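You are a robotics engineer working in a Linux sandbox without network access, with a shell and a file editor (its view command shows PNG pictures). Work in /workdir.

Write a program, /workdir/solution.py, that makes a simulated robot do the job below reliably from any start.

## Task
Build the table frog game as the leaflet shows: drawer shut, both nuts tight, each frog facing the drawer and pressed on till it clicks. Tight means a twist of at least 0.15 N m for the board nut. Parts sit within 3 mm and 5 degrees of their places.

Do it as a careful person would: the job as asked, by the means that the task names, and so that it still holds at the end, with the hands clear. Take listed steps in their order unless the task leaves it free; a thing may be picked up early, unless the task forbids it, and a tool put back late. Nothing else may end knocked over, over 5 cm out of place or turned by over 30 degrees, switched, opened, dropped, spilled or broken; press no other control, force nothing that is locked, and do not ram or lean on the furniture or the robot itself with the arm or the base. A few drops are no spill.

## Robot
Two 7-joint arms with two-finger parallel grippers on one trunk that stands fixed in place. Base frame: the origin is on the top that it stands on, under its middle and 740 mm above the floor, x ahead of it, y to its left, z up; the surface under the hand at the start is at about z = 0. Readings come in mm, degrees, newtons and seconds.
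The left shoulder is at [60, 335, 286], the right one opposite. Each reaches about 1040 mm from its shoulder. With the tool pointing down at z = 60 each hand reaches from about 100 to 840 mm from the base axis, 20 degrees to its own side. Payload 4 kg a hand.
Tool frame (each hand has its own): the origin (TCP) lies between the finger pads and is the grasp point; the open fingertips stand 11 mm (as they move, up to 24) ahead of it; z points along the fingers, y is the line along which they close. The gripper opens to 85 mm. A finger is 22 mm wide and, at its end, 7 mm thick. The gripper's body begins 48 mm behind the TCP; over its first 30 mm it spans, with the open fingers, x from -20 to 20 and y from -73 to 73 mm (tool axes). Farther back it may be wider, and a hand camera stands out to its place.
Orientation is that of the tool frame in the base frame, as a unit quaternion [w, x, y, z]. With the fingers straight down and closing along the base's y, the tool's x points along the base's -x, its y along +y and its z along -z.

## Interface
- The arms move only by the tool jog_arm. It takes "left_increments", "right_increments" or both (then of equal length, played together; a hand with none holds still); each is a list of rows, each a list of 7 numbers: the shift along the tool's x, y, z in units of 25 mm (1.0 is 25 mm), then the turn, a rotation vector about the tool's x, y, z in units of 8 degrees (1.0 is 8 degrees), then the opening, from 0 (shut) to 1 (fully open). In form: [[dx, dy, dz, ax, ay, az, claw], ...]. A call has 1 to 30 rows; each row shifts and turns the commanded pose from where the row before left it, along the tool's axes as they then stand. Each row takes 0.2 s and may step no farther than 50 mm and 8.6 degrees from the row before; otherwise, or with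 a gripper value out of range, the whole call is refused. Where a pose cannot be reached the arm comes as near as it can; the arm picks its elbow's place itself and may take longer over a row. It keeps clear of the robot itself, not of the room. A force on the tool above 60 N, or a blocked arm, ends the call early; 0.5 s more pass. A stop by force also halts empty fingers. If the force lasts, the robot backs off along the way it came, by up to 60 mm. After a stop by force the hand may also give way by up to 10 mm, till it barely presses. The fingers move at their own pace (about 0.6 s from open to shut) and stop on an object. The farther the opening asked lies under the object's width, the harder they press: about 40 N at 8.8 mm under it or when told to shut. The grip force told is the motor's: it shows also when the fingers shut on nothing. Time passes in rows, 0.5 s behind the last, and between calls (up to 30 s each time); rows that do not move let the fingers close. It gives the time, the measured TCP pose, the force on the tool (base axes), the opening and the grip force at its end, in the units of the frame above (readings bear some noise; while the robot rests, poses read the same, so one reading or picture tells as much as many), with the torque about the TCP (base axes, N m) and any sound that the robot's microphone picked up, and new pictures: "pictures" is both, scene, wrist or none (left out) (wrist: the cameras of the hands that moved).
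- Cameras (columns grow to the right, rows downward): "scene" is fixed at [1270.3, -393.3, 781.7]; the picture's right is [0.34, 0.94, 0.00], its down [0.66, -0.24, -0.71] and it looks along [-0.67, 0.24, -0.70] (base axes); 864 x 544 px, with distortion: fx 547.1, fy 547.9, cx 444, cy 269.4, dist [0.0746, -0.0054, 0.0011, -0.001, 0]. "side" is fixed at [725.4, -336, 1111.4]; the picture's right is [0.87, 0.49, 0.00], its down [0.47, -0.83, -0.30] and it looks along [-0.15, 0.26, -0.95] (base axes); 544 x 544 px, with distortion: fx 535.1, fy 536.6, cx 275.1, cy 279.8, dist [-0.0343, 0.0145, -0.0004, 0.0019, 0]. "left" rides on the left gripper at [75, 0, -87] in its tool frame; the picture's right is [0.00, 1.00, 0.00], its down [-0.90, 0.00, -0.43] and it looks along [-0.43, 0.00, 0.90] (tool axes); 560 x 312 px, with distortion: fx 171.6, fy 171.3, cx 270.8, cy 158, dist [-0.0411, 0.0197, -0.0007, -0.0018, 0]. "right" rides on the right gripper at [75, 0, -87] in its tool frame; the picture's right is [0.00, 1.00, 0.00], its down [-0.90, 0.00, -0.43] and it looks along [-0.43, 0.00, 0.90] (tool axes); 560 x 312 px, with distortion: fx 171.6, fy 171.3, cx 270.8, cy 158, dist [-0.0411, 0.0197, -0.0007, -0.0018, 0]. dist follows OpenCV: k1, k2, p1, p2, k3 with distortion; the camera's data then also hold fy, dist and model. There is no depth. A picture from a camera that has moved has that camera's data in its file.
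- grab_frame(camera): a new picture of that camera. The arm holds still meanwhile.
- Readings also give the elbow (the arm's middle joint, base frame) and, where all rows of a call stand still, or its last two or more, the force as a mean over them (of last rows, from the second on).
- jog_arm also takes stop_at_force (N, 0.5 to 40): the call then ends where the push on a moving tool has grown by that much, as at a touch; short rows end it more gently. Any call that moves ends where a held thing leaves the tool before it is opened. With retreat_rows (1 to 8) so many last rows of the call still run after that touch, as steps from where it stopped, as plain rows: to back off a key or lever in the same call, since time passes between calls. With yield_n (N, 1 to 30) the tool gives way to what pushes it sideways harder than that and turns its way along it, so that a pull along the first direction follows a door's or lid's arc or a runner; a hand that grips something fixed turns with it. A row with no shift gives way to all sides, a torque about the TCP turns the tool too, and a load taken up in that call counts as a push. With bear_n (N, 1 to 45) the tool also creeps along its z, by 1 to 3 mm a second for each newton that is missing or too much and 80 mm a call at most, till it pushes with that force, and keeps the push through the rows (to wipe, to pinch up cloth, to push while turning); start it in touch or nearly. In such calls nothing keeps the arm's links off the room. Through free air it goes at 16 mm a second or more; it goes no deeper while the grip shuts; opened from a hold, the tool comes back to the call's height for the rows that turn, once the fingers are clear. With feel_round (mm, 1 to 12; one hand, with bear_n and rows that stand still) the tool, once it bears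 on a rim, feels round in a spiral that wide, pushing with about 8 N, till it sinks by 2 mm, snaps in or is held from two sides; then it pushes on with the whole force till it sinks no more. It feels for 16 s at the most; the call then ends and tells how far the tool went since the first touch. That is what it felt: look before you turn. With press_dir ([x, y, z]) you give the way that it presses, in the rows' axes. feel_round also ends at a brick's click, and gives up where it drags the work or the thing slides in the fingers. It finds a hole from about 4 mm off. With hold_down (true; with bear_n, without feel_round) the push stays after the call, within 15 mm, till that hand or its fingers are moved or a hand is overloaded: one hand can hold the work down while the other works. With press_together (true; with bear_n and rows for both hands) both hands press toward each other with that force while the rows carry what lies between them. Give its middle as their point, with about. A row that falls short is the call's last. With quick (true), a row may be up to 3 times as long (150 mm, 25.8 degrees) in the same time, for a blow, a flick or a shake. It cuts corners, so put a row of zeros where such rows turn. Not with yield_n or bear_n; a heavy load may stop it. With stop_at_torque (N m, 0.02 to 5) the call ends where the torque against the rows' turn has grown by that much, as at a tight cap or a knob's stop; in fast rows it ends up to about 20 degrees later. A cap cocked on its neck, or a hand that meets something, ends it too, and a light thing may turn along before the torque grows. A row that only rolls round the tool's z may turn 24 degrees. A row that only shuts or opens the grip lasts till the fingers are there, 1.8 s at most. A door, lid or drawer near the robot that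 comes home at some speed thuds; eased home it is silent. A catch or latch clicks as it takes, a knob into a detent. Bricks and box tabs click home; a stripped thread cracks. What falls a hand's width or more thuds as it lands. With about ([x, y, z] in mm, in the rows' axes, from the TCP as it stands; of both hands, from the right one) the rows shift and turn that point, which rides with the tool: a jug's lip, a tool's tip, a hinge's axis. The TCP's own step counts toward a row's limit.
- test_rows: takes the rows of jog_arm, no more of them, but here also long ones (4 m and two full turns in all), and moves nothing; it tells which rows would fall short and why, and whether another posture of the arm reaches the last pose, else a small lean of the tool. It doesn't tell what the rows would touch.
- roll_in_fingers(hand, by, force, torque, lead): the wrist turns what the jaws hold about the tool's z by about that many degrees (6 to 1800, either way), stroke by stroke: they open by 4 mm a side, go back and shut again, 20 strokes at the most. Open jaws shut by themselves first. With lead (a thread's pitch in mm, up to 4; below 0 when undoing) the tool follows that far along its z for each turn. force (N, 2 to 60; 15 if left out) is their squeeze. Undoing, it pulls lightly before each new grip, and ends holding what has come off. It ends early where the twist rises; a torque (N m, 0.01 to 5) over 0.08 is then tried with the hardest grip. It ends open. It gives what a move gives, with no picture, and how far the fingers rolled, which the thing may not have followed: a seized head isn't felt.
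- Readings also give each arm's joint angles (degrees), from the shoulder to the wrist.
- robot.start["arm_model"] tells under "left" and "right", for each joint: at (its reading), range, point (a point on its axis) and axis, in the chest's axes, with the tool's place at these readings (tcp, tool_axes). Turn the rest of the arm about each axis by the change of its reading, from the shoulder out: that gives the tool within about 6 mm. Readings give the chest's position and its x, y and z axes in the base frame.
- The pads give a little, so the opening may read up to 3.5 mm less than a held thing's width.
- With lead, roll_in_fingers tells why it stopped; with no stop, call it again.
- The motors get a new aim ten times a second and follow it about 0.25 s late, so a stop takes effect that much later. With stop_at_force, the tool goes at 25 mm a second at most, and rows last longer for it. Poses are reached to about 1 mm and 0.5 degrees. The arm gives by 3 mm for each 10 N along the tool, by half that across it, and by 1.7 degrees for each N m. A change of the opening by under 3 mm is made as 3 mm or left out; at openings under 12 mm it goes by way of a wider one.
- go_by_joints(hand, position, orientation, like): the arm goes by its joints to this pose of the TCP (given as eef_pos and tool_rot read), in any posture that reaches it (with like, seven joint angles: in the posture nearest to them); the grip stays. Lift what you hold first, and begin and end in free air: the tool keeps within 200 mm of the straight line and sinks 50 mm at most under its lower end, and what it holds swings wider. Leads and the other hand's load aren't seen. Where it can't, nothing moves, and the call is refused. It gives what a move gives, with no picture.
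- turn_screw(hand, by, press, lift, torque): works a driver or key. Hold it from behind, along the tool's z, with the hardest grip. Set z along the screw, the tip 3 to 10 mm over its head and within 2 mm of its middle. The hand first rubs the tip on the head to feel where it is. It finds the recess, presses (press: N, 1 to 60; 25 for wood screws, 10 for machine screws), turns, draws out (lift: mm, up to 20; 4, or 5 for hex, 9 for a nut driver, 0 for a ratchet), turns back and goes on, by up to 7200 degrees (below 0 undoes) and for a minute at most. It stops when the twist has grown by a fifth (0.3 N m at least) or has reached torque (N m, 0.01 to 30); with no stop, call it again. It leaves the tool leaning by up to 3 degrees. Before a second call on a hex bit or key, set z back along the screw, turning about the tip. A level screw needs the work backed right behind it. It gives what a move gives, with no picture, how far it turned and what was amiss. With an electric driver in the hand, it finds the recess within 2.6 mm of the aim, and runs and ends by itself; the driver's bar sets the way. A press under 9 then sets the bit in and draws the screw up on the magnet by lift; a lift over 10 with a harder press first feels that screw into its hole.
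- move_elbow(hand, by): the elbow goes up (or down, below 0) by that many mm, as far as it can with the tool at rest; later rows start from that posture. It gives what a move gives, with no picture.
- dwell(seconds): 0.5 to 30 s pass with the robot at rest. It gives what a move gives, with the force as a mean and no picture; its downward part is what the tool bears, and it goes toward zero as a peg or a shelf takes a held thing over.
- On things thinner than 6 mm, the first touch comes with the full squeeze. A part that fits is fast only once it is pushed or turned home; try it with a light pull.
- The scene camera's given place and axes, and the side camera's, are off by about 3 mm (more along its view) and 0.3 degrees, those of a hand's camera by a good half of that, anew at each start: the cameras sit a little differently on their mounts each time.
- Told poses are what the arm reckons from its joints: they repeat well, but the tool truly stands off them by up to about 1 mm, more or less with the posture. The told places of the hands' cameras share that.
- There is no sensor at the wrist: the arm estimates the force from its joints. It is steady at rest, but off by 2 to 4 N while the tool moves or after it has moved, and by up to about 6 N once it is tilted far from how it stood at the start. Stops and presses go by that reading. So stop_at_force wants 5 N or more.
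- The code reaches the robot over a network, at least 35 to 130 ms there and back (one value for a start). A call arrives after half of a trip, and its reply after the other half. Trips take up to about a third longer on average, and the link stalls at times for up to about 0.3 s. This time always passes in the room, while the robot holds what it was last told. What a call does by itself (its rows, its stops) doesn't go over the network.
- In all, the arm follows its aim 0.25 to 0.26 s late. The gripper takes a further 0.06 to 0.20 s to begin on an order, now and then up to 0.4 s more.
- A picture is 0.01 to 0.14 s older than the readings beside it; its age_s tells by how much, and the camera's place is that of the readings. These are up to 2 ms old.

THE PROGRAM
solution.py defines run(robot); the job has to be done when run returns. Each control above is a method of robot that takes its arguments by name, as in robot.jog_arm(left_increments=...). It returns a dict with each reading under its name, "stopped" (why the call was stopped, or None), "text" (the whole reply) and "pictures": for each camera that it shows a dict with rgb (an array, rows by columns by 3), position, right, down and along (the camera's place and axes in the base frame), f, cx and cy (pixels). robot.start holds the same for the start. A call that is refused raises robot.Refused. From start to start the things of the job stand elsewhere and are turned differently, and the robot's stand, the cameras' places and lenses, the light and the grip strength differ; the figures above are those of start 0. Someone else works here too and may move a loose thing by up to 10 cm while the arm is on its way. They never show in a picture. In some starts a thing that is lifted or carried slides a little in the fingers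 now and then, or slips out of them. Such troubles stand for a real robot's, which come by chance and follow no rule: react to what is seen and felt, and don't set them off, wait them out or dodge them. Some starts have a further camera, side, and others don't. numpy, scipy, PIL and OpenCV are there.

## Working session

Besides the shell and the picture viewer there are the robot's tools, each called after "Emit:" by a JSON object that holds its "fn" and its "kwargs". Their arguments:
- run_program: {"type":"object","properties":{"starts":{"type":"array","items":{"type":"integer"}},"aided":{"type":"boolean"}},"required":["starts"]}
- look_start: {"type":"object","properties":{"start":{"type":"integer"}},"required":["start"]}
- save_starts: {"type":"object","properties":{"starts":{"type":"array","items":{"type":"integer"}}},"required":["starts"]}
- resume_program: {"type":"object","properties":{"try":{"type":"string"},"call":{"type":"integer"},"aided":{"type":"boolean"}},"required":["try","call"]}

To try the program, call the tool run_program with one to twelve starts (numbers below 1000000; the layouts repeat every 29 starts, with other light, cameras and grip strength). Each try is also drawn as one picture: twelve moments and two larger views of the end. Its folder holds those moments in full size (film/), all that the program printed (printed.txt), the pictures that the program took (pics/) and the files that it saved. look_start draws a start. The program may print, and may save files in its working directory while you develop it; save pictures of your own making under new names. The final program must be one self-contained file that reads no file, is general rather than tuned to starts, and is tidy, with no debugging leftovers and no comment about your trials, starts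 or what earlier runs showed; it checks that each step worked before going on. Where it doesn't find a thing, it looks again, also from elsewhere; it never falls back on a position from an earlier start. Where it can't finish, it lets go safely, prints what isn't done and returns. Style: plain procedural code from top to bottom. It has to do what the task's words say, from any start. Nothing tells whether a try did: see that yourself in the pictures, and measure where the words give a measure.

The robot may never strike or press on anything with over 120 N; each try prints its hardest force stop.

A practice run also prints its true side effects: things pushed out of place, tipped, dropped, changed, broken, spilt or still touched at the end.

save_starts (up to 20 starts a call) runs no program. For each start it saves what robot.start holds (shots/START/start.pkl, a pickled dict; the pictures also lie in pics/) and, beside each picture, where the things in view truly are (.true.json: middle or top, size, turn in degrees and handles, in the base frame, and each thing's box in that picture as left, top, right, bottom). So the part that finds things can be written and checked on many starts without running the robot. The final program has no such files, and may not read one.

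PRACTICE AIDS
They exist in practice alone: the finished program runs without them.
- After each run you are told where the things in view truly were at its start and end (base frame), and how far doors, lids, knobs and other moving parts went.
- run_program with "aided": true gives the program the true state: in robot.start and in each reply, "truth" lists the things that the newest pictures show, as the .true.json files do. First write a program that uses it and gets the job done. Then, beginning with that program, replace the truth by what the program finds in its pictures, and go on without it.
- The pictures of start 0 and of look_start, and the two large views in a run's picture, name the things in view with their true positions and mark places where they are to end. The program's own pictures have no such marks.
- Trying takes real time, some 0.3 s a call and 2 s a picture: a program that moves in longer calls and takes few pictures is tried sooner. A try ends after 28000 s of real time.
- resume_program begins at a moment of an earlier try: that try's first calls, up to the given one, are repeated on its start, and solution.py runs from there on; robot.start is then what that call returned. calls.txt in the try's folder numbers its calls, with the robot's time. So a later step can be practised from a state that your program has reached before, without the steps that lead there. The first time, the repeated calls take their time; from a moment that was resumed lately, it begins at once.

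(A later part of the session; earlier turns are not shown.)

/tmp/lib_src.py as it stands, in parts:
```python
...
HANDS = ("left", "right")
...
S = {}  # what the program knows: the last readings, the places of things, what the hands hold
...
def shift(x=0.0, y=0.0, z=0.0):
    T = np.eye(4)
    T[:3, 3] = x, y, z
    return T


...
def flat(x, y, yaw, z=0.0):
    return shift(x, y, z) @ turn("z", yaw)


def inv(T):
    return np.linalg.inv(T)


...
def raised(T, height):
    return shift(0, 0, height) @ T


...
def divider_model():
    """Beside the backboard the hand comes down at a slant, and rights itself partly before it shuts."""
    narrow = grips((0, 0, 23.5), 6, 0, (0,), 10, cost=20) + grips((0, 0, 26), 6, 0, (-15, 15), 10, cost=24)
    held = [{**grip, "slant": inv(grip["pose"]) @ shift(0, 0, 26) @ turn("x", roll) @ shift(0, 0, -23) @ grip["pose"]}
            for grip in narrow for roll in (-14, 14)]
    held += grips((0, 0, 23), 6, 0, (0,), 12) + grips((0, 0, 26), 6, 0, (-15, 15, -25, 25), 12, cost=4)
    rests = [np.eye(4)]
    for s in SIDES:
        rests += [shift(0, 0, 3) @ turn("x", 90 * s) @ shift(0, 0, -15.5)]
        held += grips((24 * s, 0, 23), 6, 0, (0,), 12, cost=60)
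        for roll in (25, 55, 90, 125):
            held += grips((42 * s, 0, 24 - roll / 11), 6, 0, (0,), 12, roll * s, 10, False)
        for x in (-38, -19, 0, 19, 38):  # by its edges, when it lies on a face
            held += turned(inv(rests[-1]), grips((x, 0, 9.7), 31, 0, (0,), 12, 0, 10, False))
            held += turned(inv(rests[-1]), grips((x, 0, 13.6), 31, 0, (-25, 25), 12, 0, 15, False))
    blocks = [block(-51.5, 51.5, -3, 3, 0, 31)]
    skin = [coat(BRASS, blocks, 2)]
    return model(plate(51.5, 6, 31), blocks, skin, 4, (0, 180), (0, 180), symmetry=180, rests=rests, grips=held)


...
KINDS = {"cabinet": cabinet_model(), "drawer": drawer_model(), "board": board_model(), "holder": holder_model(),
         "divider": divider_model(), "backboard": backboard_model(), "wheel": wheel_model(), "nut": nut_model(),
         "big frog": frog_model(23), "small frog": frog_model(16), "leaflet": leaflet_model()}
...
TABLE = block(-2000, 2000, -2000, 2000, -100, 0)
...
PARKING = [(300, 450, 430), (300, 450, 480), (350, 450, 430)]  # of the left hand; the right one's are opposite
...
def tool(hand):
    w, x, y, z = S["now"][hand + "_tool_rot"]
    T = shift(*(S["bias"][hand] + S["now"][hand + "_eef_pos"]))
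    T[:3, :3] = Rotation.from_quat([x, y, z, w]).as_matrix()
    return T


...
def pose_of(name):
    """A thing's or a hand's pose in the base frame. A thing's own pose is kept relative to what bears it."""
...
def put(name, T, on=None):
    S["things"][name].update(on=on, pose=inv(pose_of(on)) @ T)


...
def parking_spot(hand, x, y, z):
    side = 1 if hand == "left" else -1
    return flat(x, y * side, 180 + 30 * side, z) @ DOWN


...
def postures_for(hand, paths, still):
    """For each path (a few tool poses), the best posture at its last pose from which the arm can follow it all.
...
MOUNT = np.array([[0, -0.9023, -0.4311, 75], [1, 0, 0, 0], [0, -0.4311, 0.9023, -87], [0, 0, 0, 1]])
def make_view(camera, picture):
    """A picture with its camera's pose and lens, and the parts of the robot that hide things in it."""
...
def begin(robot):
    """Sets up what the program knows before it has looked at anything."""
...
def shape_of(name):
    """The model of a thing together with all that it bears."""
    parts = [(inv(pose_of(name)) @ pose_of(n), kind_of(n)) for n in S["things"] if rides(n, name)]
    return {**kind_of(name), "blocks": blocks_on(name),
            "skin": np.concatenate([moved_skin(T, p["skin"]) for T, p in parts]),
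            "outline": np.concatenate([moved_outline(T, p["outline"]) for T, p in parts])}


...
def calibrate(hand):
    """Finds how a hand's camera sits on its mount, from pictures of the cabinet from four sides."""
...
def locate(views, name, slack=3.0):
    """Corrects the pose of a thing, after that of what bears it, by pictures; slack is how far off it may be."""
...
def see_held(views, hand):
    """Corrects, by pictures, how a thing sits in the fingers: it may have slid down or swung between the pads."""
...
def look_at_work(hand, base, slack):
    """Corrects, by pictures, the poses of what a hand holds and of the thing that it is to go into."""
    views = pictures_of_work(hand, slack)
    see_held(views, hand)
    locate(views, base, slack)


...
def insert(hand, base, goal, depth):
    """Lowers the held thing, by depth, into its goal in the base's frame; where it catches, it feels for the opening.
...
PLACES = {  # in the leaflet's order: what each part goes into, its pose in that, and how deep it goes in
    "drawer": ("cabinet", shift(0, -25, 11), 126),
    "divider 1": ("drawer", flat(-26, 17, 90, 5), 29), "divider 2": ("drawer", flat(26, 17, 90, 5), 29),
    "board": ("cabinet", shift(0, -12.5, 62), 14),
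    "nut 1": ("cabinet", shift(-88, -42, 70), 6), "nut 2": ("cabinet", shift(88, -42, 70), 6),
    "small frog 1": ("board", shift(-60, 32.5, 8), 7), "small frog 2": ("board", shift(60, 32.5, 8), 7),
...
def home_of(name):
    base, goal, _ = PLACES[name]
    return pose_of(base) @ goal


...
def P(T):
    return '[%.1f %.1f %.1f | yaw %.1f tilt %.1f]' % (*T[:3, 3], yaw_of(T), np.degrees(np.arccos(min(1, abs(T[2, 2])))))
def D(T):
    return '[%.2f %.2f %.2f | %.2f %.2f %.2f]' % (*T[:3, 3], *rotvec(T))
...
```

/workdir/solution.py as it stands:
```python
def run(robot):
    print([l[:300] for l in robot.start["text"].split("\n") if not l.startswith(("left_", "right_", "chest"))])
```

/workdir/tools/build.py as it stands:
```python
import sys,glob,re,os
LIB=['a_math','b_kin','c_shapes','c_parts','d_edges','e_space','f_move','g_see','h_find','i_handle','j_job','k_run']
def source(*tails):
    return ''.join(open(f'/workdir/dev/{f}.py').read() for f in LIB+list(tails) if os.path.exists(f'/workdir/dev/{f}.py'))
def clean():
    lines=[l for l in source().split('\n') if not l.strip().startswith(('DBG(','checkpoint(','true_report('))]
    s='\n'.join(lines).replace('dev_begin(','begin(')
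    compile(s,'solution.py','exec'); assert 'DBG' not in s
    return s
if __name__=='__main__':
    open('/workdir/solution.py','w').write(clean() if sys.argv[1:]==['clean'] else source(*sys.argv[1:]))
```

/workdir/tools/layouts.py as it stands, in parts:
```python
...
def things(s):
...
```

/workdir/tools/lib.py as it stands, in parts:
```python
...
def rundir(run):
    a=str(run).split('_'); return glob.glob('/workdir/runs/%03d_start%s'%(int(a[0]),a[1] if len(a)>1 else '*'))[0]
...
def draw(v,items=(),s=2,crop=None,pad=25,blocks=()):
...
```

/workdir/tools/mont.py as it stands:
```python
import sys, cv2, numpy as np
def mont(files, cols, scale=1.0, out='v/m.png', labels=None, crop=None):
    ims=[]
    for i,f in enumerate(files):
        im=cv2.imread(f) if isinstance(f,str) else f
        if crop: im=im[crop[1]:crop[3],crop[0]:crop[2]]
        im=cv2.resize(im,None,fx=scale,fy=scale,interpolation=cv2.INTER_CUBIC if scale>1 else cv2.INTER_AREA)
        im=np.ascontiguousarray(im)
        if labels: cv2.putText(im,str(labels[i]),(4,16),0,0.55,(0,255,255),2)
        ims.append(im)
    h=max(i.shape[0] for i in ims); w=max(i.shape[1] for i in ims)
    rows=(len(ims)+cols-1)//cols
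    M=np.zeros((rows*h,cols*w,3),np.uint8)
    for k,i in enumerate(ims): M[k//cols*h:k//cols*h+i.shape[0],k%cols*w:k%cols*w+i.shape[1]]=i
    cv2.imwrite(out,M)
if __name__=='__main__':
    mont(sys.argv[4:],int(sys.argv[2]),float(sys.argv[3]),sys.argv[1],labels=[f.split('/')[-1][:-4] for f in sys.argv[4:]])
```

View /workdir/v/m.png

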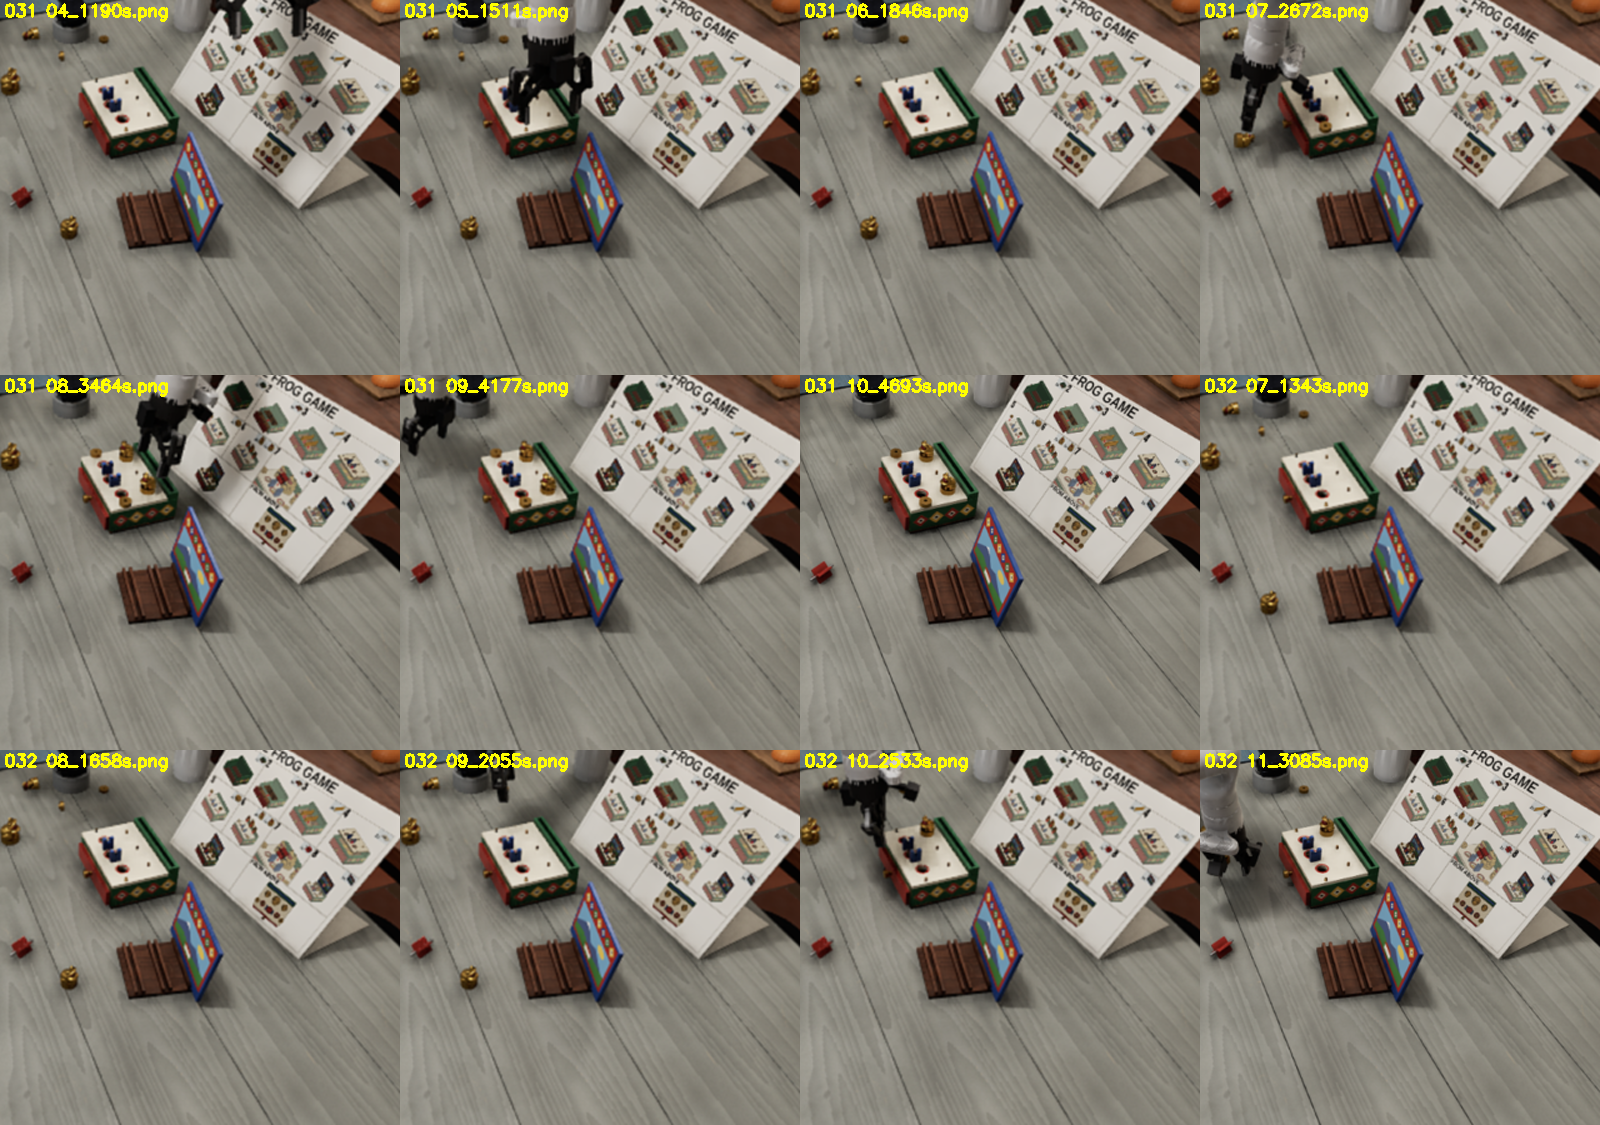

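```bash
cd /workdir && cp bak/clean/031.py solution.py; head -30 runs/031_start60/calls.txt | awk '{printf "%s:%s ",$1,substr($4,1,4)}'; echo; ls runs/031_start60/pics/*.png | wc -l; ls runs/031_start60/pics | tail -3; grep roll_ runs/031_start60/calls.txt; cat runs/031_start60/printed.txt | head -12; python3 - <<'E'
import glob,json,os,numpy as np
out=[]
for f in sorted(glob.glob('runs/031_start60/pics/*.json'),key=lambda f:int(os.path.basename(f).split('_')[0])):
    n=int(os.path.basename(f).split('_')[0]); j=json.load(open(f)); p,al=np.array(j['position']),np.array(j['along']); q=p-al*(p[2]-15)/al[2]
    if n>150: out.append('%d%s(%.0f,%.0f,%.0f)'%(n,os.path.basename(f).split('_')[1][0],*q[:2],p[2]))
print(' '.join(out))
E
```

```text
1:jog_ 2:jog_ 3:go_b 4:go_b 5:grab 6:go_b 7:grab 8:go_b 9:grab 10:go_b 11:go_b 12:grab 13:go_b 14:grab 15:go_b 16:grab 17:go_b 18:grab 19:grab 20:go_b 21:grab 22:go_b 23:grab 24:go_b 25:grab 26:go_b 27:grab 28:go_b 29:go_b 30:go_b 
543
997_left.png
999_left.json
999_left.png
377 951.0 s roll_in_fingers
388 1003.8 s roll_in_fingers
763 2157.1 s roll_in_fingers
765 2230.7 s roll_in_fingers
767 2280.7 s roll_in_fingers
809 2402.6 s roll_in_fingers
811 2475.5 s roll_in_fingers
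813 2523.4 s roll_in_fingers
the big frog slipped out of the fingers
the drawer slipped out of the fingers
the nut 1 isn't where it was
no hand gets at the nut 1
the nut 1 isn't where it was
the nut 1 had to be drawn into the open
the nut 1 had to be drawn into the open
the nut 1 slipped out of the fingers
the small frog 1 slipped out of the fingers
the small frog 1 slipped out of the fingers
the small frog 1 slipped out of the fingers
the small frog 1 had to be drawn into the open
154r(262,-270,148) 163r(272,-287,276) 166r(290,-272,319) 168r(294,-293,276) 174l(303,-258,210) 176l(306,-261,181) 179l(301,-260,181) 183l(341,-259,149) 190l(356,-258,149) 194l(254,-239,210) 200l(190,-222,182) 207r(885,-167,120) 214r(912,-174,125) 218r(300,-322,133) 223r(300,-261,117) 228r(413,-245,198) 236r(366,-264,319) 238r(368,-241,276) 241r(375,-261,319) 243r(352,-258,267) 245r(350,-257,228) 247r(352,-255,229) 251r(395,-219,197) 258r(396,-218,198) 264r(441,-211,208) 265l(399,-107,203) 267r(416,-209,158) 268l(399,-107,203) 271r(417,-210,159) 272l(399,-107,203) 274r(418,-208,144) 275l(399,-107,203) 277r(420,-208,149) 278l(399,-107,203) 281r(411,-171,149) 282l(399,-107,203) 284r(412,-107,149) 285l(399,-107,203) 288r(444,-107,218) 289l(399,-107,203) 300r(401,-31,221) 302r(409,-23,191) 306r(649,-97,204) 313r(650,-98,206) 321r(374,-37,224) 322l(466,-11,233) 324r(375,3,182) 325l(467,-11,233) 327r(376,-10,173) 328l(466,-11,233) 331r(374,4,141) 332l(467,-11,233) 335r(374,-28,209) 336l(467,-11,233) 343r(657,-44,202) 351r(659,-46,207) 359r(425,-36,224) 360l(516,-11,230) 362r(426,-12,175) 363l(517,-11,230) 366r(427,2,143) 367l(517,-11,230) 370r(426,-32,214) 371l(517,-11,230) 378r(241,22,192) 385r(246,19,192) 388r(400,-80,252) 390r(400,-56,202) 393r(401,-47,185) 396r(401,-80,254) 401l(68,-161,183) 409l(68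,-161,184) 411l(330,-14,244) 413l(319,-34,192) 415l(323,-34,192) 417l(319,-35,192) 420l(321,-35,190) 425l(303,-27,237) 428l(354,-67,213) 437r(260,-44,213) 440r(349,-68,213) 442r(322,-52,276) 444r(290,-43,276) 446r(307,-27,276) 449l(774,61,484) 451l(450,131,450) 453l(97,174,407) 456r(775,-59,483) 458r(449,-131,449) 460r(97,-173,406) 462s(517,-154,816) 463s(527,-163,1184) 465r(292,-36,276) 467r(315,-58,276) 469r(313,-41,319) 471r(323,35,207) 473r(294,13,235) 475r(276,36,207) 477r(278,-40,202) 479r(310,-72,202) 482r(306,-47,230) 486l(295,22,261) 488l(316,16,227) 489l(316,16,227) 491l(296,21,262) 493l(297,21,320) 495l(317,15,276) 497l(291,2,277) 500l(775,62,484) 502l(452,130,451) 504l(98,175,407) 507r(777,-62,483) 509r(450,-129,450) 511r(96,-173,405) 513s(517,-154,816) 514s(527,-163,1184) 516l(286,9,276) 518l(309,32,276) 520l(305,12,320) 523r(285,-49,196) 525r(312,-77,196) 527r(308,-56,224) 530r(301,-50,254) 532r(296,-57,254) 534r(298,-52,250) 536r(294,-41,216) 537r(294,-41,216) 539r(299,-58,216) 540r(299,-58,216) 542r(294,-40,216) 544r(291,-34,276) 546r(297,-65,275) 548r(314,-48,276) 551l(776,61,484) 553l(452,131,450) 555l(96,173,406) 559r(777,-61,484) 561r(450,-130,450) 563r(97,-172,406) 565s(517,-154,816) 566s(527,-163,1184) 568r(283,-40,275) 570r(306,-63,275) 572r(305,-46,319) 574r(313,23,190) 576r(295,10,219) 578r(286,24,190) 580r(279,33,203) 582r(312,-0,203) 584r(321,33,202) 588l(396,5,319) 590l(399,-19,276) 592l(415,8,276) 594l(406,72,217) 596l(418,73,216) 598l(412,66,256) 602r(669,-55,320) 605r(691,-52,276) 607r(674,-35,276) 610r(486,-21,224) 614r(510,-15,195) 617r(493,-44,196) 620l(776,61,484) 622l(450,130,450) 624l(98,175,407) 627r(776,-60,484) 629r(450,-131,450) 632r(98,-173,406) 634s(517,-154,816) 635s(527,-163,1184) 638l(776,59,484) 640l(450,130,450) 642l(93,178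,479) 646r(776,-58,484) 648r(450,-130,450) 650r(94,-178,478) 652s(517,-154,816) 653s(527,-163,1184) 655l(778,64,484) 657l(450,130,451) 659l(96,166,406) 662r(778,-64,483) 664r(450,-129,449) 666r(95,-164,405) 668s(517,-154,816) 669s(527,-163,1184) 671r(-29,-553,169) 673r(-25,-545,199) 676l(450,132,450) 679l(85,177,479) 683r(449,-129,449) 686r(86,-176,477) 689s(517,-154,816) 690s(527,-163,1184) 692r(-30,-553,169) 694r(-25,-545,199) 698l(108,-65,169) 700l(99,-71,169) 702l(107,-65,143) 704l(109,-61,200) 714r(193,-95,275) 716r(215,-118,276) 718r(214,-99,319) 724l(207,-104,194) 726l(208,-101,165) 728l(204,-103,165) 730l(204,-102,143) 732l(208,-103,143) 741l(221,-59,320) 743l(228,-79,276) 745l(242,-54,276) 747l(200,-89,157) 749l(215,-85,158) 751l(207,-77,157) 755l(203,-88,182) 762l(204,-89,183) 764l(1987,-2881,423) 772r(436,-559,310) 779r(415,-507,320) 785r(197,22,319) 787r(189,43,275) 789r(214,28,276) 795l(263,-16,160) 797l(271,-18,256) 800l(269,-15,256) 805r(264,-15,182) 812r(264,-16,184) 815r(277,-44,244) 817r(302,-43,193) 820r(304,-43,189) 830r(272,-22,206) 832r(331,-80,206) 835r(61,64,149) 842r(57,55,152) 845r(351,-230,153) 850r(367,-205,150) 853r(368,-204,183) 860r(368,-205,184) 862r(469,-74,243) 864r(480,-56,194) 867r(481,-53,189) 877r(486,-3,206) 881r(472,-54,230) 885r(644,-225,183) 892r(644,-226,185) 897r(563,-109,319) 899r(586,-117,276) 901r(571,-92,276) 903r(514,-131,166) 905r(513,-131,195) 907r(513,-131,166) 910r(520,-155,156) 917r(522,-165,161) 922r(396,-194,320) 924r(378,-181,276) 926r(396,-183,318) 928r(400,-195,193) 931r(401,-192,165) 933r(400,-193,193) 936r(401,-199,203) 943r(399,-212,207) 947r(350,-192,276) 949r(357,-224,275) 951r(365,-207,319) 953r(399,-117,260) 956r(400,-119,165) 958r(400,-117,260) 961r(398,-119,143) 964r(399,-117,235) 976l(360,-177,170) 978l(359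,-177,145) 983r(398,-118,143) 986r(398,-117,235) 997l(359,-178,168) 999l(358,-176,144) 1004r(397,-119,168) 1008r(397,-120,145) 1019l(397,-199,169) 1021l(398,-198,144) 1026r(395,-121,144) 1030r(395,-119,168) 1041l(376,-180,168) 1044l(375,-178,144) 1049r(395,-120,144) 1053r(394,-118,168) 1064l(335,-179,168) 1067l(335,-178,144) 1071l(342,-179,203) 1078l(355,-180,212) 1080l(443,-226,121) 1085l(376,-209,112) 1089l(351,-209,183) 1096l(351,-210,183) 1099l(340,54,246) 1101l(339,28,194) 1103l(340,27,195) 1106l(339,23,186) 1109l(341,57,256) 1112l(339,39,246) 1115l(386,-10,222) 1128l(328,35,247) 1130l(393,17,222) 1136l(-6,-84,145) 1143l(-7,-70,146) 1148l(18,-142,320) 1151l(9,-166,276) 1153l(25,-150,320) 1155l(15,-142,194) 1159l(17,-143,165) 1161l(16,-143,166) 1164l(-10,-137,133) 1168l(12,-142,206) 1175l(1,-141,207) 1178l(270,-253,121) 1183l(330,-213,103) 1187l(351,-195,183) 1190l(348,-198,184) 1195r(348,-195,160) 1202r(343,-192,161) 1205r(459,99,224) 1207r(462,54,171) 1209r(460,56,174) 1212r(460,46,164) 1215r(462,85,232) 1220l(449,35,247) 1223l(460,-39,223) 1234l(458,-40,223) 1236l(440,26,247) 1240l(184,-221,182) 1249l(178,-231,276) 1251l(187,-209,320) 1255l(203,-224,276) 1258l(112,-277,238) 1261l(116,-281,237) 1263l(115,-279,250) 1265l(113,-279,206) 1269l(115,-279,213) 1279l(193,-138,148) 1282l(197,-135,149) 1284l(194,-131,320) 1286l(211,-147,276) 1289l(180,-146,276) 1291l(110,-280,238) 1293l(112,-282,238) 1295l(113,-280,250) 1297l(111,-277,237) 1300l(114,-278,237) 1303l(112,-277,250) 1305l(776,61,484) 1307l(451,131,451) 1309l(98,174,406) 1312r(777,-62,484) 1314r(451,-130,450) 1316r(98,-172,406) 1318s(517,-154,816) 1319s(527,-163,1184) 1322l(110,-280,245) 1325l(114,-280,245) 1331r(179,-138,275) 1333r(203,-152,276) 1337r(198,-132,319) 1341l(112,-281,238) 1343l(114,-281,237) 1345l(115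,-280,250) 1347l(111,-279,239) 1349l(115,-278,251) 1351l(116,-280,239) 1353l(113,-281,207) 1357l(115,-279,213) 1367r(191,-159,149) 1371r(195,-159,173) 1376l(180,-167,276) 1378l(198,-152,320) 1380l(209,-168,276) 1382l(124,-277,238) 1386l(119,-274,238) 1388l(120,-277,238) 1390l(118,-276,209) 1392l(122,-279,210) 1402r(199,-177,150) 1404r(202,-175,174) 1409l(111,-284,208) 1412l(114,-282,213) 1422r(193,-182,145) 1426r(193,-183,169) 1431l(113,-283,206) 1434l(113,-283,212) 1445r(272,-184,145) 1448r(272,-184,170) 1450r(279,-183,319) 1452r(257,-192,275) 1454r(265,-169,276) 1459l(112,-285,235) 1461l(112,-285,235) 1463l(112,-285,248) 1465l(112,-278,240) 1469l(119,-279,239) 1472l(116,-277,252) 1474l(776,60,485) 1476l(450,129,450) 1478l(99,174,407) 1481r(777,-60,484) 1483r(450,-131,450) 1485r(97,-171,406) 1487s(517,-154,816) 1488s(527,-163,1184) 1491l(104,-287,244) 1494l(104,-287,257) 1498r(259,-175,276) 1500r(281,-198,276) 1502r(279,-181,319) 1506l(108,-284,241) 1508l(112,-285,240) 1510l(113,-282,253) 1512l(110,-284,206) 1515l(112,-284,213) 1526r(210,-144,149) 1529r(213,-143,173) 1531r(219,-143,319) 1533r(197,-151,276) 1535r(209,-137,319) 1540l(115,-282,238) 1542l(118,-283,237) 1544l(119,-282,250) 1547l(105,-294,244) 1550l(114,-293,257) 1552l(114,-298,245) 1554l(776,60,484) 1556l(451,130,450) 1558l(99,174,407) 1561r(775,-61,484) 1563r(450,-130,450) 1565r(97,-173,405) 1567s(517,-154,816) 1568s(527,-163,1184) 1571l(107,-282,244) 1573l(108,-283,244) 1575l(111,-286,207) 1579l(112,-284,213) 1589r(250,-185,150) 1592r(253,-183,173) 1594r(259,-184,319) 1596r(237,-192,276) 1598r(243,-169,276) 1603l(148,-287,181) 1605l(151,-286,249) 1607l(150,-287,238) 1612r(138,-263,102) 1619r(123,-237,108) 1621r(394,-100,119) 1626r(392,-195,103) 1632r(391,-232,208) 1639r(389,-247,210) 1641r(332,-191,124) 1646r(406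,-212,111) 1650r(439,-223,181) 1653r(438,-223,181) 1660r(439,-223,182) 1663r(390,51,243) 1665r(397,25,198) 1669r(398,22,188) 1672r(389,52,259) 1676l(388,35,252) 1678l(400,-43,229) 1690l(398,-44,230) 1693l(378,28,254) 1698r(539,-285,156) 1705r(533,-288,159) 1707r(399,47,233) 1709r(400,4,184) 1712r(401,-9,169) 1715r(401,29,236) 1719l(746,-14,263) 1722l(709,-6,284) 1729l(707,-11,286) 1734l(451,58,343) 1735r(402,198,263) 1737l(426,59,290) 1738r(402,198,263) 1740l(428,60,292) 1741r(402,198,263) 1743l(428,59,290) 1744r(402,198,263) 1749l(425,61,271) 1750r(402,198,263) 1752l(435,61,291) 1753r(402,198,263) 1755l(416,60,296) 1756r(402,198,263) 1758l(415,59,295) 1759r(402,198,263) 1762l(406,59,273) 1763r(402,198,263) 1766l(438,59,343) 1767r(402,198,263) 1772l(406,11,302) 1775l(398,-17,302) 1778l(366,17,266) 1780l(437,-4,323) 1783r(399,-7,253) 1788r(400,75,229)
```

```bash
cd /workdir && sed -n 366,392p runs/031_start60/calls.txt | awk '{printf "%s:%s:%s ",$1,$2,substr($4,1,4)}'; python3 - <<'E'
import sys,glob; sys.path.insert(0,'tools'); from mont import mont
fs=[glob.glob('runs/031_start60/pics/%03d_*.png'%n)[0] for n in (409,411,413,415,417,420,425,428,437)]
mont(fs,3,1.5,labels=[x.split('/')[-1] for x in fs],crop=(110,50,430,290))
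E
```

```text
366:920.8:go_b 367:920.9:grab 368:924.6:jog_ 369:924.7:grab 370:925.8:jog_ 371:925.9:grab 372:927.0:jog_ 373:927.1:grab 374:928.2:jog_ 375:929.5:jog_ 376:929.6:grab 377:951.0:roll 378:952.5:jog_ 379:954.0:jog_ 380:956.1:go_b 381:956.1:grab 382:963.9:go_b 383:963.9:grab 384:973.0:go_b 385:974.0:jog_ 386:978.1:go_b 387:981.5:jog_ 388:1003.8:roll 389:1005.3:jog_ 390:1007.2:jog_ 391:1008.7:go_b 392:1008.8:grab 
```

View /workdir/v/m.png

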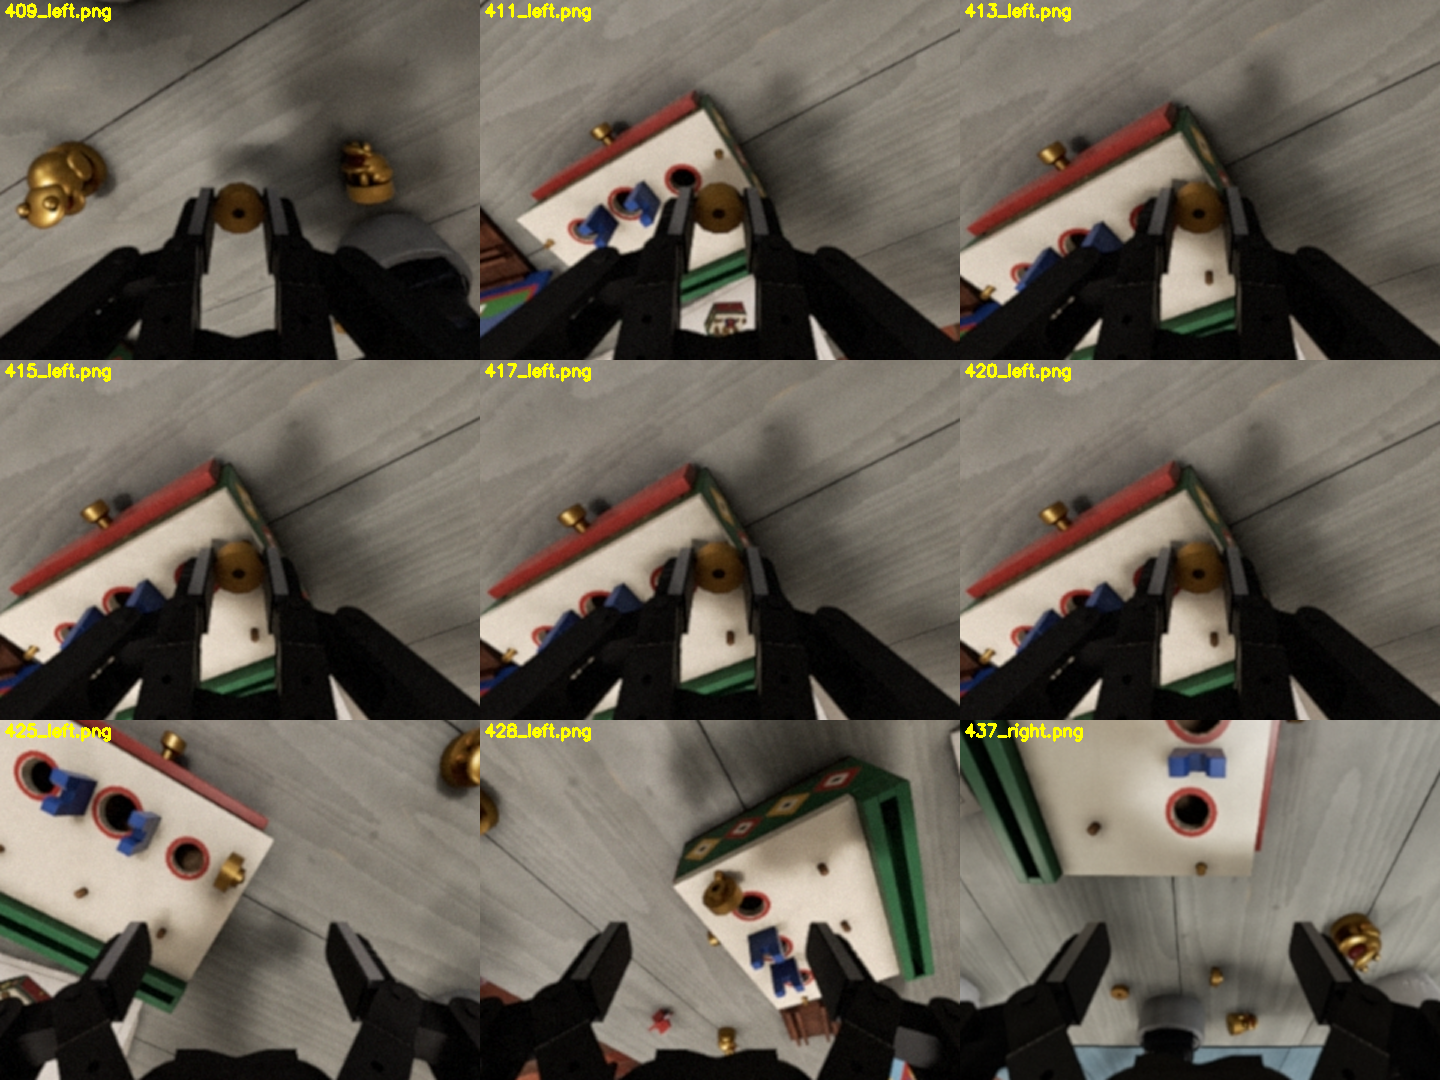

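```bash
cd /workdir && python3 - <<'E'
import sys,glob; sys.path.insert(0,'tools'); from mont import mont
fs=[glob.glob('runs/031_start60/pics/%03d_*.png'%n)[0] for n in (953,956,961,983,1008,1053,1258,1269,1353,1412,1512,1579)]
mont(fs,4,1.6,labels=[x.split('/')[-1] for x in fs],crop=(170,70,370,250))
E
grep -h "locate nut" runs/030_*/log.txt runs/029_*/log.txt | awk '{print $6, $(NF-6)}' | python3 -c "
import sys,numpy as np
a=[l.split() for l in sys.stdin]
for n in '12': print(n,np.percentile([float(x[0]) for x in a if x[1]==n],[0,3,10,50]))"; grep -h -A3 "  rolled" runs/030_*/log.txt | grep "locate nut" | cut -c14-120 | sort -k4 -n | head -8; grep -h "nut down" runs/030_*/log.txt | cut -c14-100 | head -24
```

```text
1 [0.     0.7432 0.832  0.93  ]
2 [0.77  0.78  0.812 0.87 ]
 locate nut 2 0.77 [-0.28 -0.39 -0.25 | -0.18 -0.01 0.00]  2 ERR -0.9 -0.1 1.7 y-1.1 t0.2
 locate nut 1 0.78 [-0.09 -0.58 0.30 | 0.26 0.19 -0.00]  2 ERR -0.5 1.0 1.5 y-3.8 t0.3
 locate nut 2 0.78 [0.12 -0.02 0.25 | 1.02 0.03 -0.00]  2 ERR 0.2 1.3 1.8 y-0.8 t1.1
 locate nut 2 0.82 [-0.09 0.02 0.04 | 0.31 0.02 0.00]  2 ERR 0.9 -0.3 0.2 y0.3 t0.4
 locate nut 2 0.82 [0.71 0.31 -0.87 | 0.49 0.15 0.00]  2 ERR -0.1 0.4 -1.4 y0.4 t0.4
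 locate nut 2 0.83 [-0.15 -0.45 0.07 | 0.48 0.18 -0.00]  2 ERR -1.0 -0.6 0.9 y1.2 t0.3
 locate nut 2 0.84 [0.02 0.26 0.23 | 1.34 -0.04 -0.00]  2 ERR 0.4 0.0 2.0 y-1.4 t1.4
 locate nut 1 0.85 [-0.27 -0.45 0.37 | 1.03 -0.04 -0.00]  2 ERR -0.9 -0.8 0.9 y-3.1 t0.9
 nut down [-0.55 0.09 5.17 | -0.23 -0.05 0.19] [0.9, 1.0, 0.8]
 nut down [-0.29 -0.25 5.47 | -0.07 -0.12 -0.39] [-1.0, 2.1, 2.1]
 nut down [-0.57 -0.29 5.56 | -0.12 0.00 0.08] [-0.5, -2.0, -0.8]
 nut down [0.25 -0.34 7.10 | 0.00 0.19 0.06] [0.9, 0.7, 1.3]
 nut down [-0.64 -0.41 6.53 | -0.00 0.14 0.06] [2.1, -1.3, -0.3]
 nut down [0.08 -0.14 5.02 | -0.06 -0.23 0.28] [0.1, 1.0, 1.5]
 nut down [0.02 -0.26 5.62 | 0.01 0.04 -0.04] [0.0, 0.2, 0.0]
 nut down [0.04 0.00 4.87 | -0.06 -0.06 -0.60] [-0.8, 0.5, 0.2]
 nut down [-0.46 -0.34 5.60 | 0.12 -0.09 0.19] [0.3, 1.0, 0.9]
 nut down [-0.03 -0.02 5.49 | 0.12 0.26 -0.01] [1.0, -0.3, 1.9]
 nut down [0.05 -0.11 5.75 | 0.23 0.05 0.15] [-1.3, -0.6, 0.0]
 nut down [-0.04 0.09 4.98 | 0.03 0.18 -0.04] [0.9, -1.5, 0.0]
 nut down [0.02 -0.81 6.08 | -0.11 -0.35 0.33] [-0.1, -0.5, -0.6]
 nut down [0.22 0.18 5.93 | 0.25 0.16 -0.20] [1.1, 1.5, 1.4]
 nut down [0.25 -0.14 5.71 | 0.12 0.09 0.35] [-1.6, -0.8, 0.3]
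 nut down [0.15 -0.05 5.56 | -0.01 -0.01 -0.25] [-0.2, -0.5, 0.4]
 nut down [0.02 0.11 6.05 | -0.09 -0.20 -0.36] [0.7, 0.5, 1.3]
 nut down [0.01 -0.91 6.11 | -0.10 0.13 -0.11] [0.7, 1.2, 2.2]
 nut down [-0.04 -0.34 6.55 | 0.30 0.17 -0.00] [0.3, -0.4, 1.4]
 nut down [0.09 -0.16 7.33 | 0.44 -0.07 -0.13] [-0.2, 0.2, 2.0]
 nut down [-0.37 0.45 5.23 | -0.01 0.19 -0.07] [-1.8, 0.2, 1.3]
 nut down [0.00 -0.07 4.21 | -0.14 -0.12 -0.41] [-0.7, -2.0, 3.0]
 nut down [0.03 -0.12 5.65 | -0.21 0.44 -0.60] [-2.6, 0.9, 1.8]
 nut down [-0.03 -0.67 5.34 | 0.15 0.12 0.02] [2.4, 0.1, 2.0]
```

View /workdir/v/m.png

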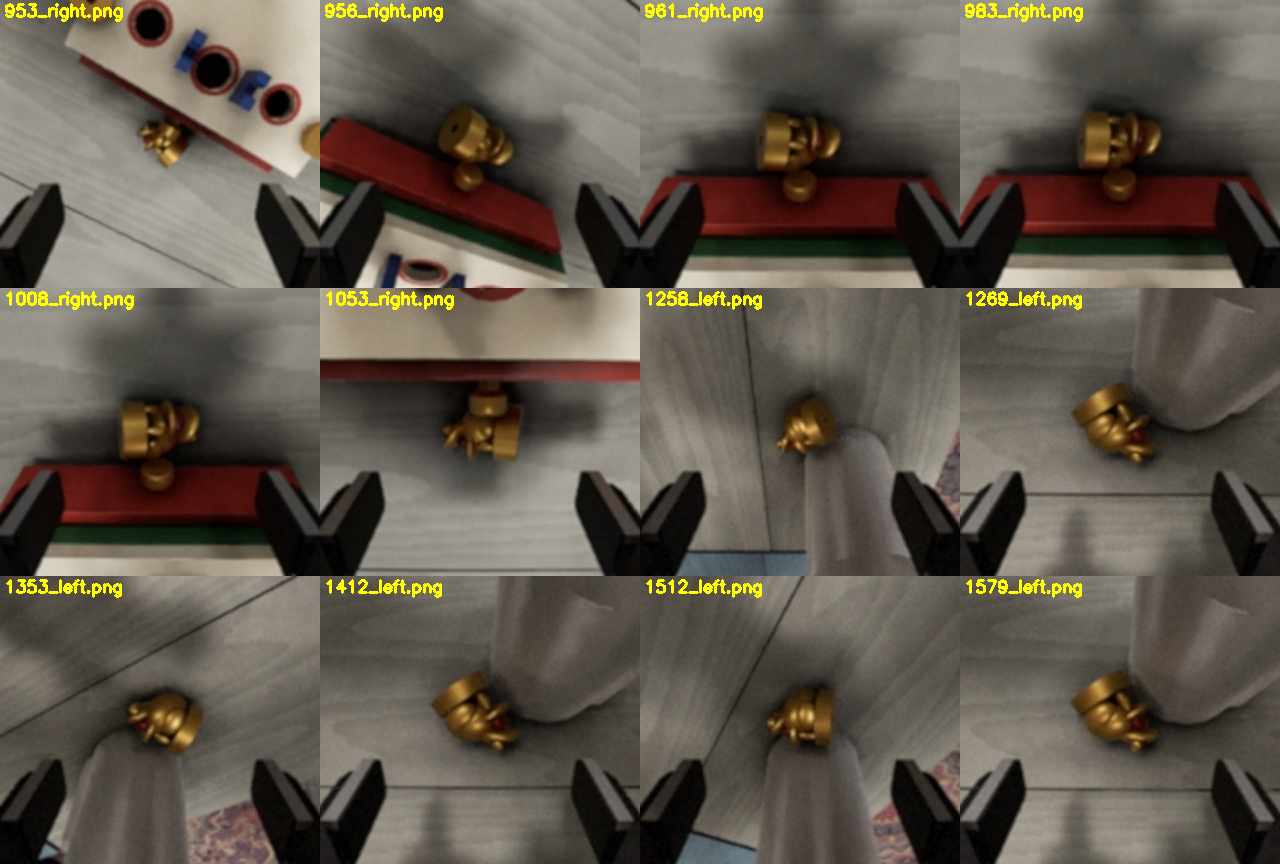

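```bash
cd /workdir && cat > tools/clean_lib.py <<'E'
exec(open('/workdir/tools/lib.py').read())
def CV(run,n,opening=85):
    """a view from a clean run's saved picture"""
    f=glob.glob(rundir(run)+'/pics/%03d_*.json'%n)[0]; cam=os.path.basename(f)[:-5].split('_')[1]; j=json.load(open(f))
    j['rgb']=cv2.imread(f[:-5]+'.png')[...,::-1].copy()
    if cam in HANDS:
        P_=shift(*j['position']); P_[:3,:3]=Rotation.from_matrix(np.column_stack([j['right'],j['down'],j['along']])).as_matrix(); T=P_@inv(MOUNT)
        x,y,z,w=Rotation.from_matrix(T[:3,:3]).as_quat()
        S['now'].update({cam+'_eef_pos':T[:3,3],cam+'_tool_rot':[w,x,y,z],cam+'_gripper_width':opening})
    return make_view(cam,j)
def setup(things):
    class R: pass
    r=R(); r.start=pickle.load(open(sorted(glob.glob('/workdir/shots/*/start.pkl'))[0],'rb')); begin(r); S['now']=dict(r.start); S['log']=False
    for h in HANDS: S['now'][h+'_joint angles']=postures_for(h,[[parking_spot(h,*PARKING[0])]],[TABLE])[0][0]
    for n,(T,on) in things.items(): S['things'][n]={'kind':n.rstrip(' 12'),'on':on,'pose':T}
def recalibrate(run,hand,calls):
    global views_round
    vs=[CV(run,c) for c in calls]; old=views_round; views_round=lambda *a:vs; calibrate(hand); views_round=old
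E
cat > /tmp/n1.py <<'E'
exec(open('/workdir/tools/clean_lib.py').read())
R='31_60'
setup({'cabinet':(flat(474,35,180),None),'holder':(flat(675,-52,-11),None),'leaflet':(flat(518,271,10),None),'backboard':(shift(0,50,10),'holder')})
recalibrate(R,'right',[27,30,33,36]); recalibrate(R,'left',[41,44,47,50])
put('cabinet',flat(400,-2.5,0))
for n in ('drawer','board'): S['things'][n]={'kind':n,'on':'cabinet','pose':PLACES[n][1]}
locate([CV(R,396)],'board')
CV(R,409,24.5)
g=KINDS['nut']['grips'][0]
S['things']['nut 1']={'kind':'nut','on':'left','pose':inv(g['pose']),'grip':g}
see_held([CV(R,409,24.5)],'left')
ims=[]
for c,sl in ((411,3),(413,1),(415,1),(417,1),(420,1)):
    v=CV(R,c,24.5); look=lambda cam:v
    look_at_work('left','cabinet',sl); print(c,P(tool('left')),'nut vs home',D(inv(home_of('nut 1'))@pose_of('nut 1')),P(pose_of('cabinet')))
    ims.append(draw(v,[(KINDS['nut'],pose_of('nut 1')),(shape_of('cabinet'),pose_of('cabinet'))],3)[150:750,450:1100])
put('nut 1',raised(home_of('nut 1'),6),'cabinet')
vs=[CV(R,425),CV(R,428)]
for some in (vs,vs,vs[:1],vs[1:]):
    try: locate(some,'nut 1')
    except Trouble as t: print(t)
mont(ims[:4],2,1)
E
python3 /tmp/n1.py
```

```text
   0.0 c0   mount right [0.85 -0.44 0.18 | -0.14 0.03 -0.01] [473.1 34.3 0.0 | yaw 179.5 tilt 0.0] 0.88
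   0.0 c0   mount left [1.72 -0.44 -3.35 | -0.03 0.07 -0.03] [472.5 34.8 0.0 | yaw 179.3 tilt 0.0] 0.87
   0.0 c0   locate cabinet 0.88 [0.82 0.87 0.10 | -0.02 -0.01 0.23]  1 
   0.0 c0   locate board 0.91 [0.02 0.22 0.40 | 0.27 -0.01 -0.07]  1 
   0.0 c0   held nut 1 0.86 [-0.32 0.11 0.03 | 0.01 0.43 0.00] 1 
   0.0 c0   held nut 1 0.75 [-0.78 0.21 0.28 | 0.08 1.25 0.00] 1 
   0.0 c0   locate cabinet 0.52 [0.55 -0.22 -0.22 | -0.02 -0.07 -0.18]  1 
411 [312.6 -43.6 157.4 | yaw -120.1 tilt 0.0] nut vs home [-0.68 0.48 61.29 | -0.61 1.17 59.90] [401.4 -1.8 -0.1 | yaw 0.0 tilt 0.1]
   0.0 c0   held nut 1 0.72 [-0.75 0.15 0.25 | -0.04 1.00 0.00] 1 
   0.0 c0   locate cabinet 0.53 [-0.19 -1.76 0.02 | 0.05 -0.00 -0.08]  1 
413 [312.8 -44.7 106.5 | yaw -119.6 tilt 1.1] nut vs home [0.08 1.65 10.41 | -0.16 -0.15 60.44] [401.2 -3.6 -0.1 | yaw -0.0 tilt 0.1]
   0.0 c0   held nut 1 0.86 [-0.82 0.19 0.23 | 0.03 1.08 -0.00] 1 
   0.0 c0   locate cabinet 0.53 [-0.18 -0.02 -0.04 | 0.09 0.02 -0.03]  1 
415 [316.9 -44.2 106.3 | yaw -120.1 tilt 1.0] nut vs home [4.22 2.26 10.34 | 0.05 0.30 59.99] [401.0 -3.6 -0.1 | yaw -0.1 tilt 0.1]
   0.0 c0   held nut 1 0.78 [-0.81 0.17 0.37 | -0.01 0.91 0.00] 1 
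   0.0 c0   locate cabinet 0.52 [0.05 0.05 -0.01 | 0.06 -0.00 0.05]  1 
417 [312.8 -45.5 106.3 | yaw -120.1 tilt 1.0] nut vs home [0.03 1.14 10.26 | 0.06 0.16 59.91] [401.1 -3.6 -0.2 | yaw -0.0 tilt 0.2]
   0.0 c0   held nut 1 0.83 [-0.86 0.22 0.25 | 0.05 0.99 0.00] 1 
   0.0 c0   locate cabinet 0.52 [-0.13 0.35 0.00 | 0.02 -0.02 -0.00]  1 
420 [316.6 -44.1 104.1 | yaw -119.8 tilt 0.5] nut vs home [3.89 2.05 8.18 | -0.39 0.67 60.22] [400.9 -3.2 -0.2 | yaw -0.0 tilt 0.2]
   0.0 c0   locate cabinet 0.75 [-0.54 1.23 0.52 | -0.24 0.14 -0.05]  2 
   0.0 c0   locate nut 1 0.32 [-3.72 -0.16 -0.18 | 0.10 -0.10 0.00]  2 
the nut 1 isn't where it was
   0.0 c0   locate cabinet 0.75 [-0.00 0.00 0.01 | 0.00 -0.00 -0.00]  2 
   0.0 c0   locate nut 1 0.31 [-3.70 -0.11 -0.24 | 0.23 -0.10 0.00]  2 
the nut 1 isn't where it was
   0.0 c0   locate cabinet 0.82 [-0.00 -0.18 -0.20 | 0.07 -0.09 0.06]  1 
   0.0 c0   locate nut 1 0.39 [2.81 0.31 0.03 | -0.07 -0.05 0.00]  1 
the nut 1 isn't where it was
   0.0 c0   locate cabinet 0.82 [0.17 0.57 0.54 | -0.11 -0.03 -0.05]  1 
   0.0 c0   locate nut 1 0.48 [-4.13 -0.21 0.07 | 0.39 -0.08 0.00]  1 
the nut 1 isn't where it was
```

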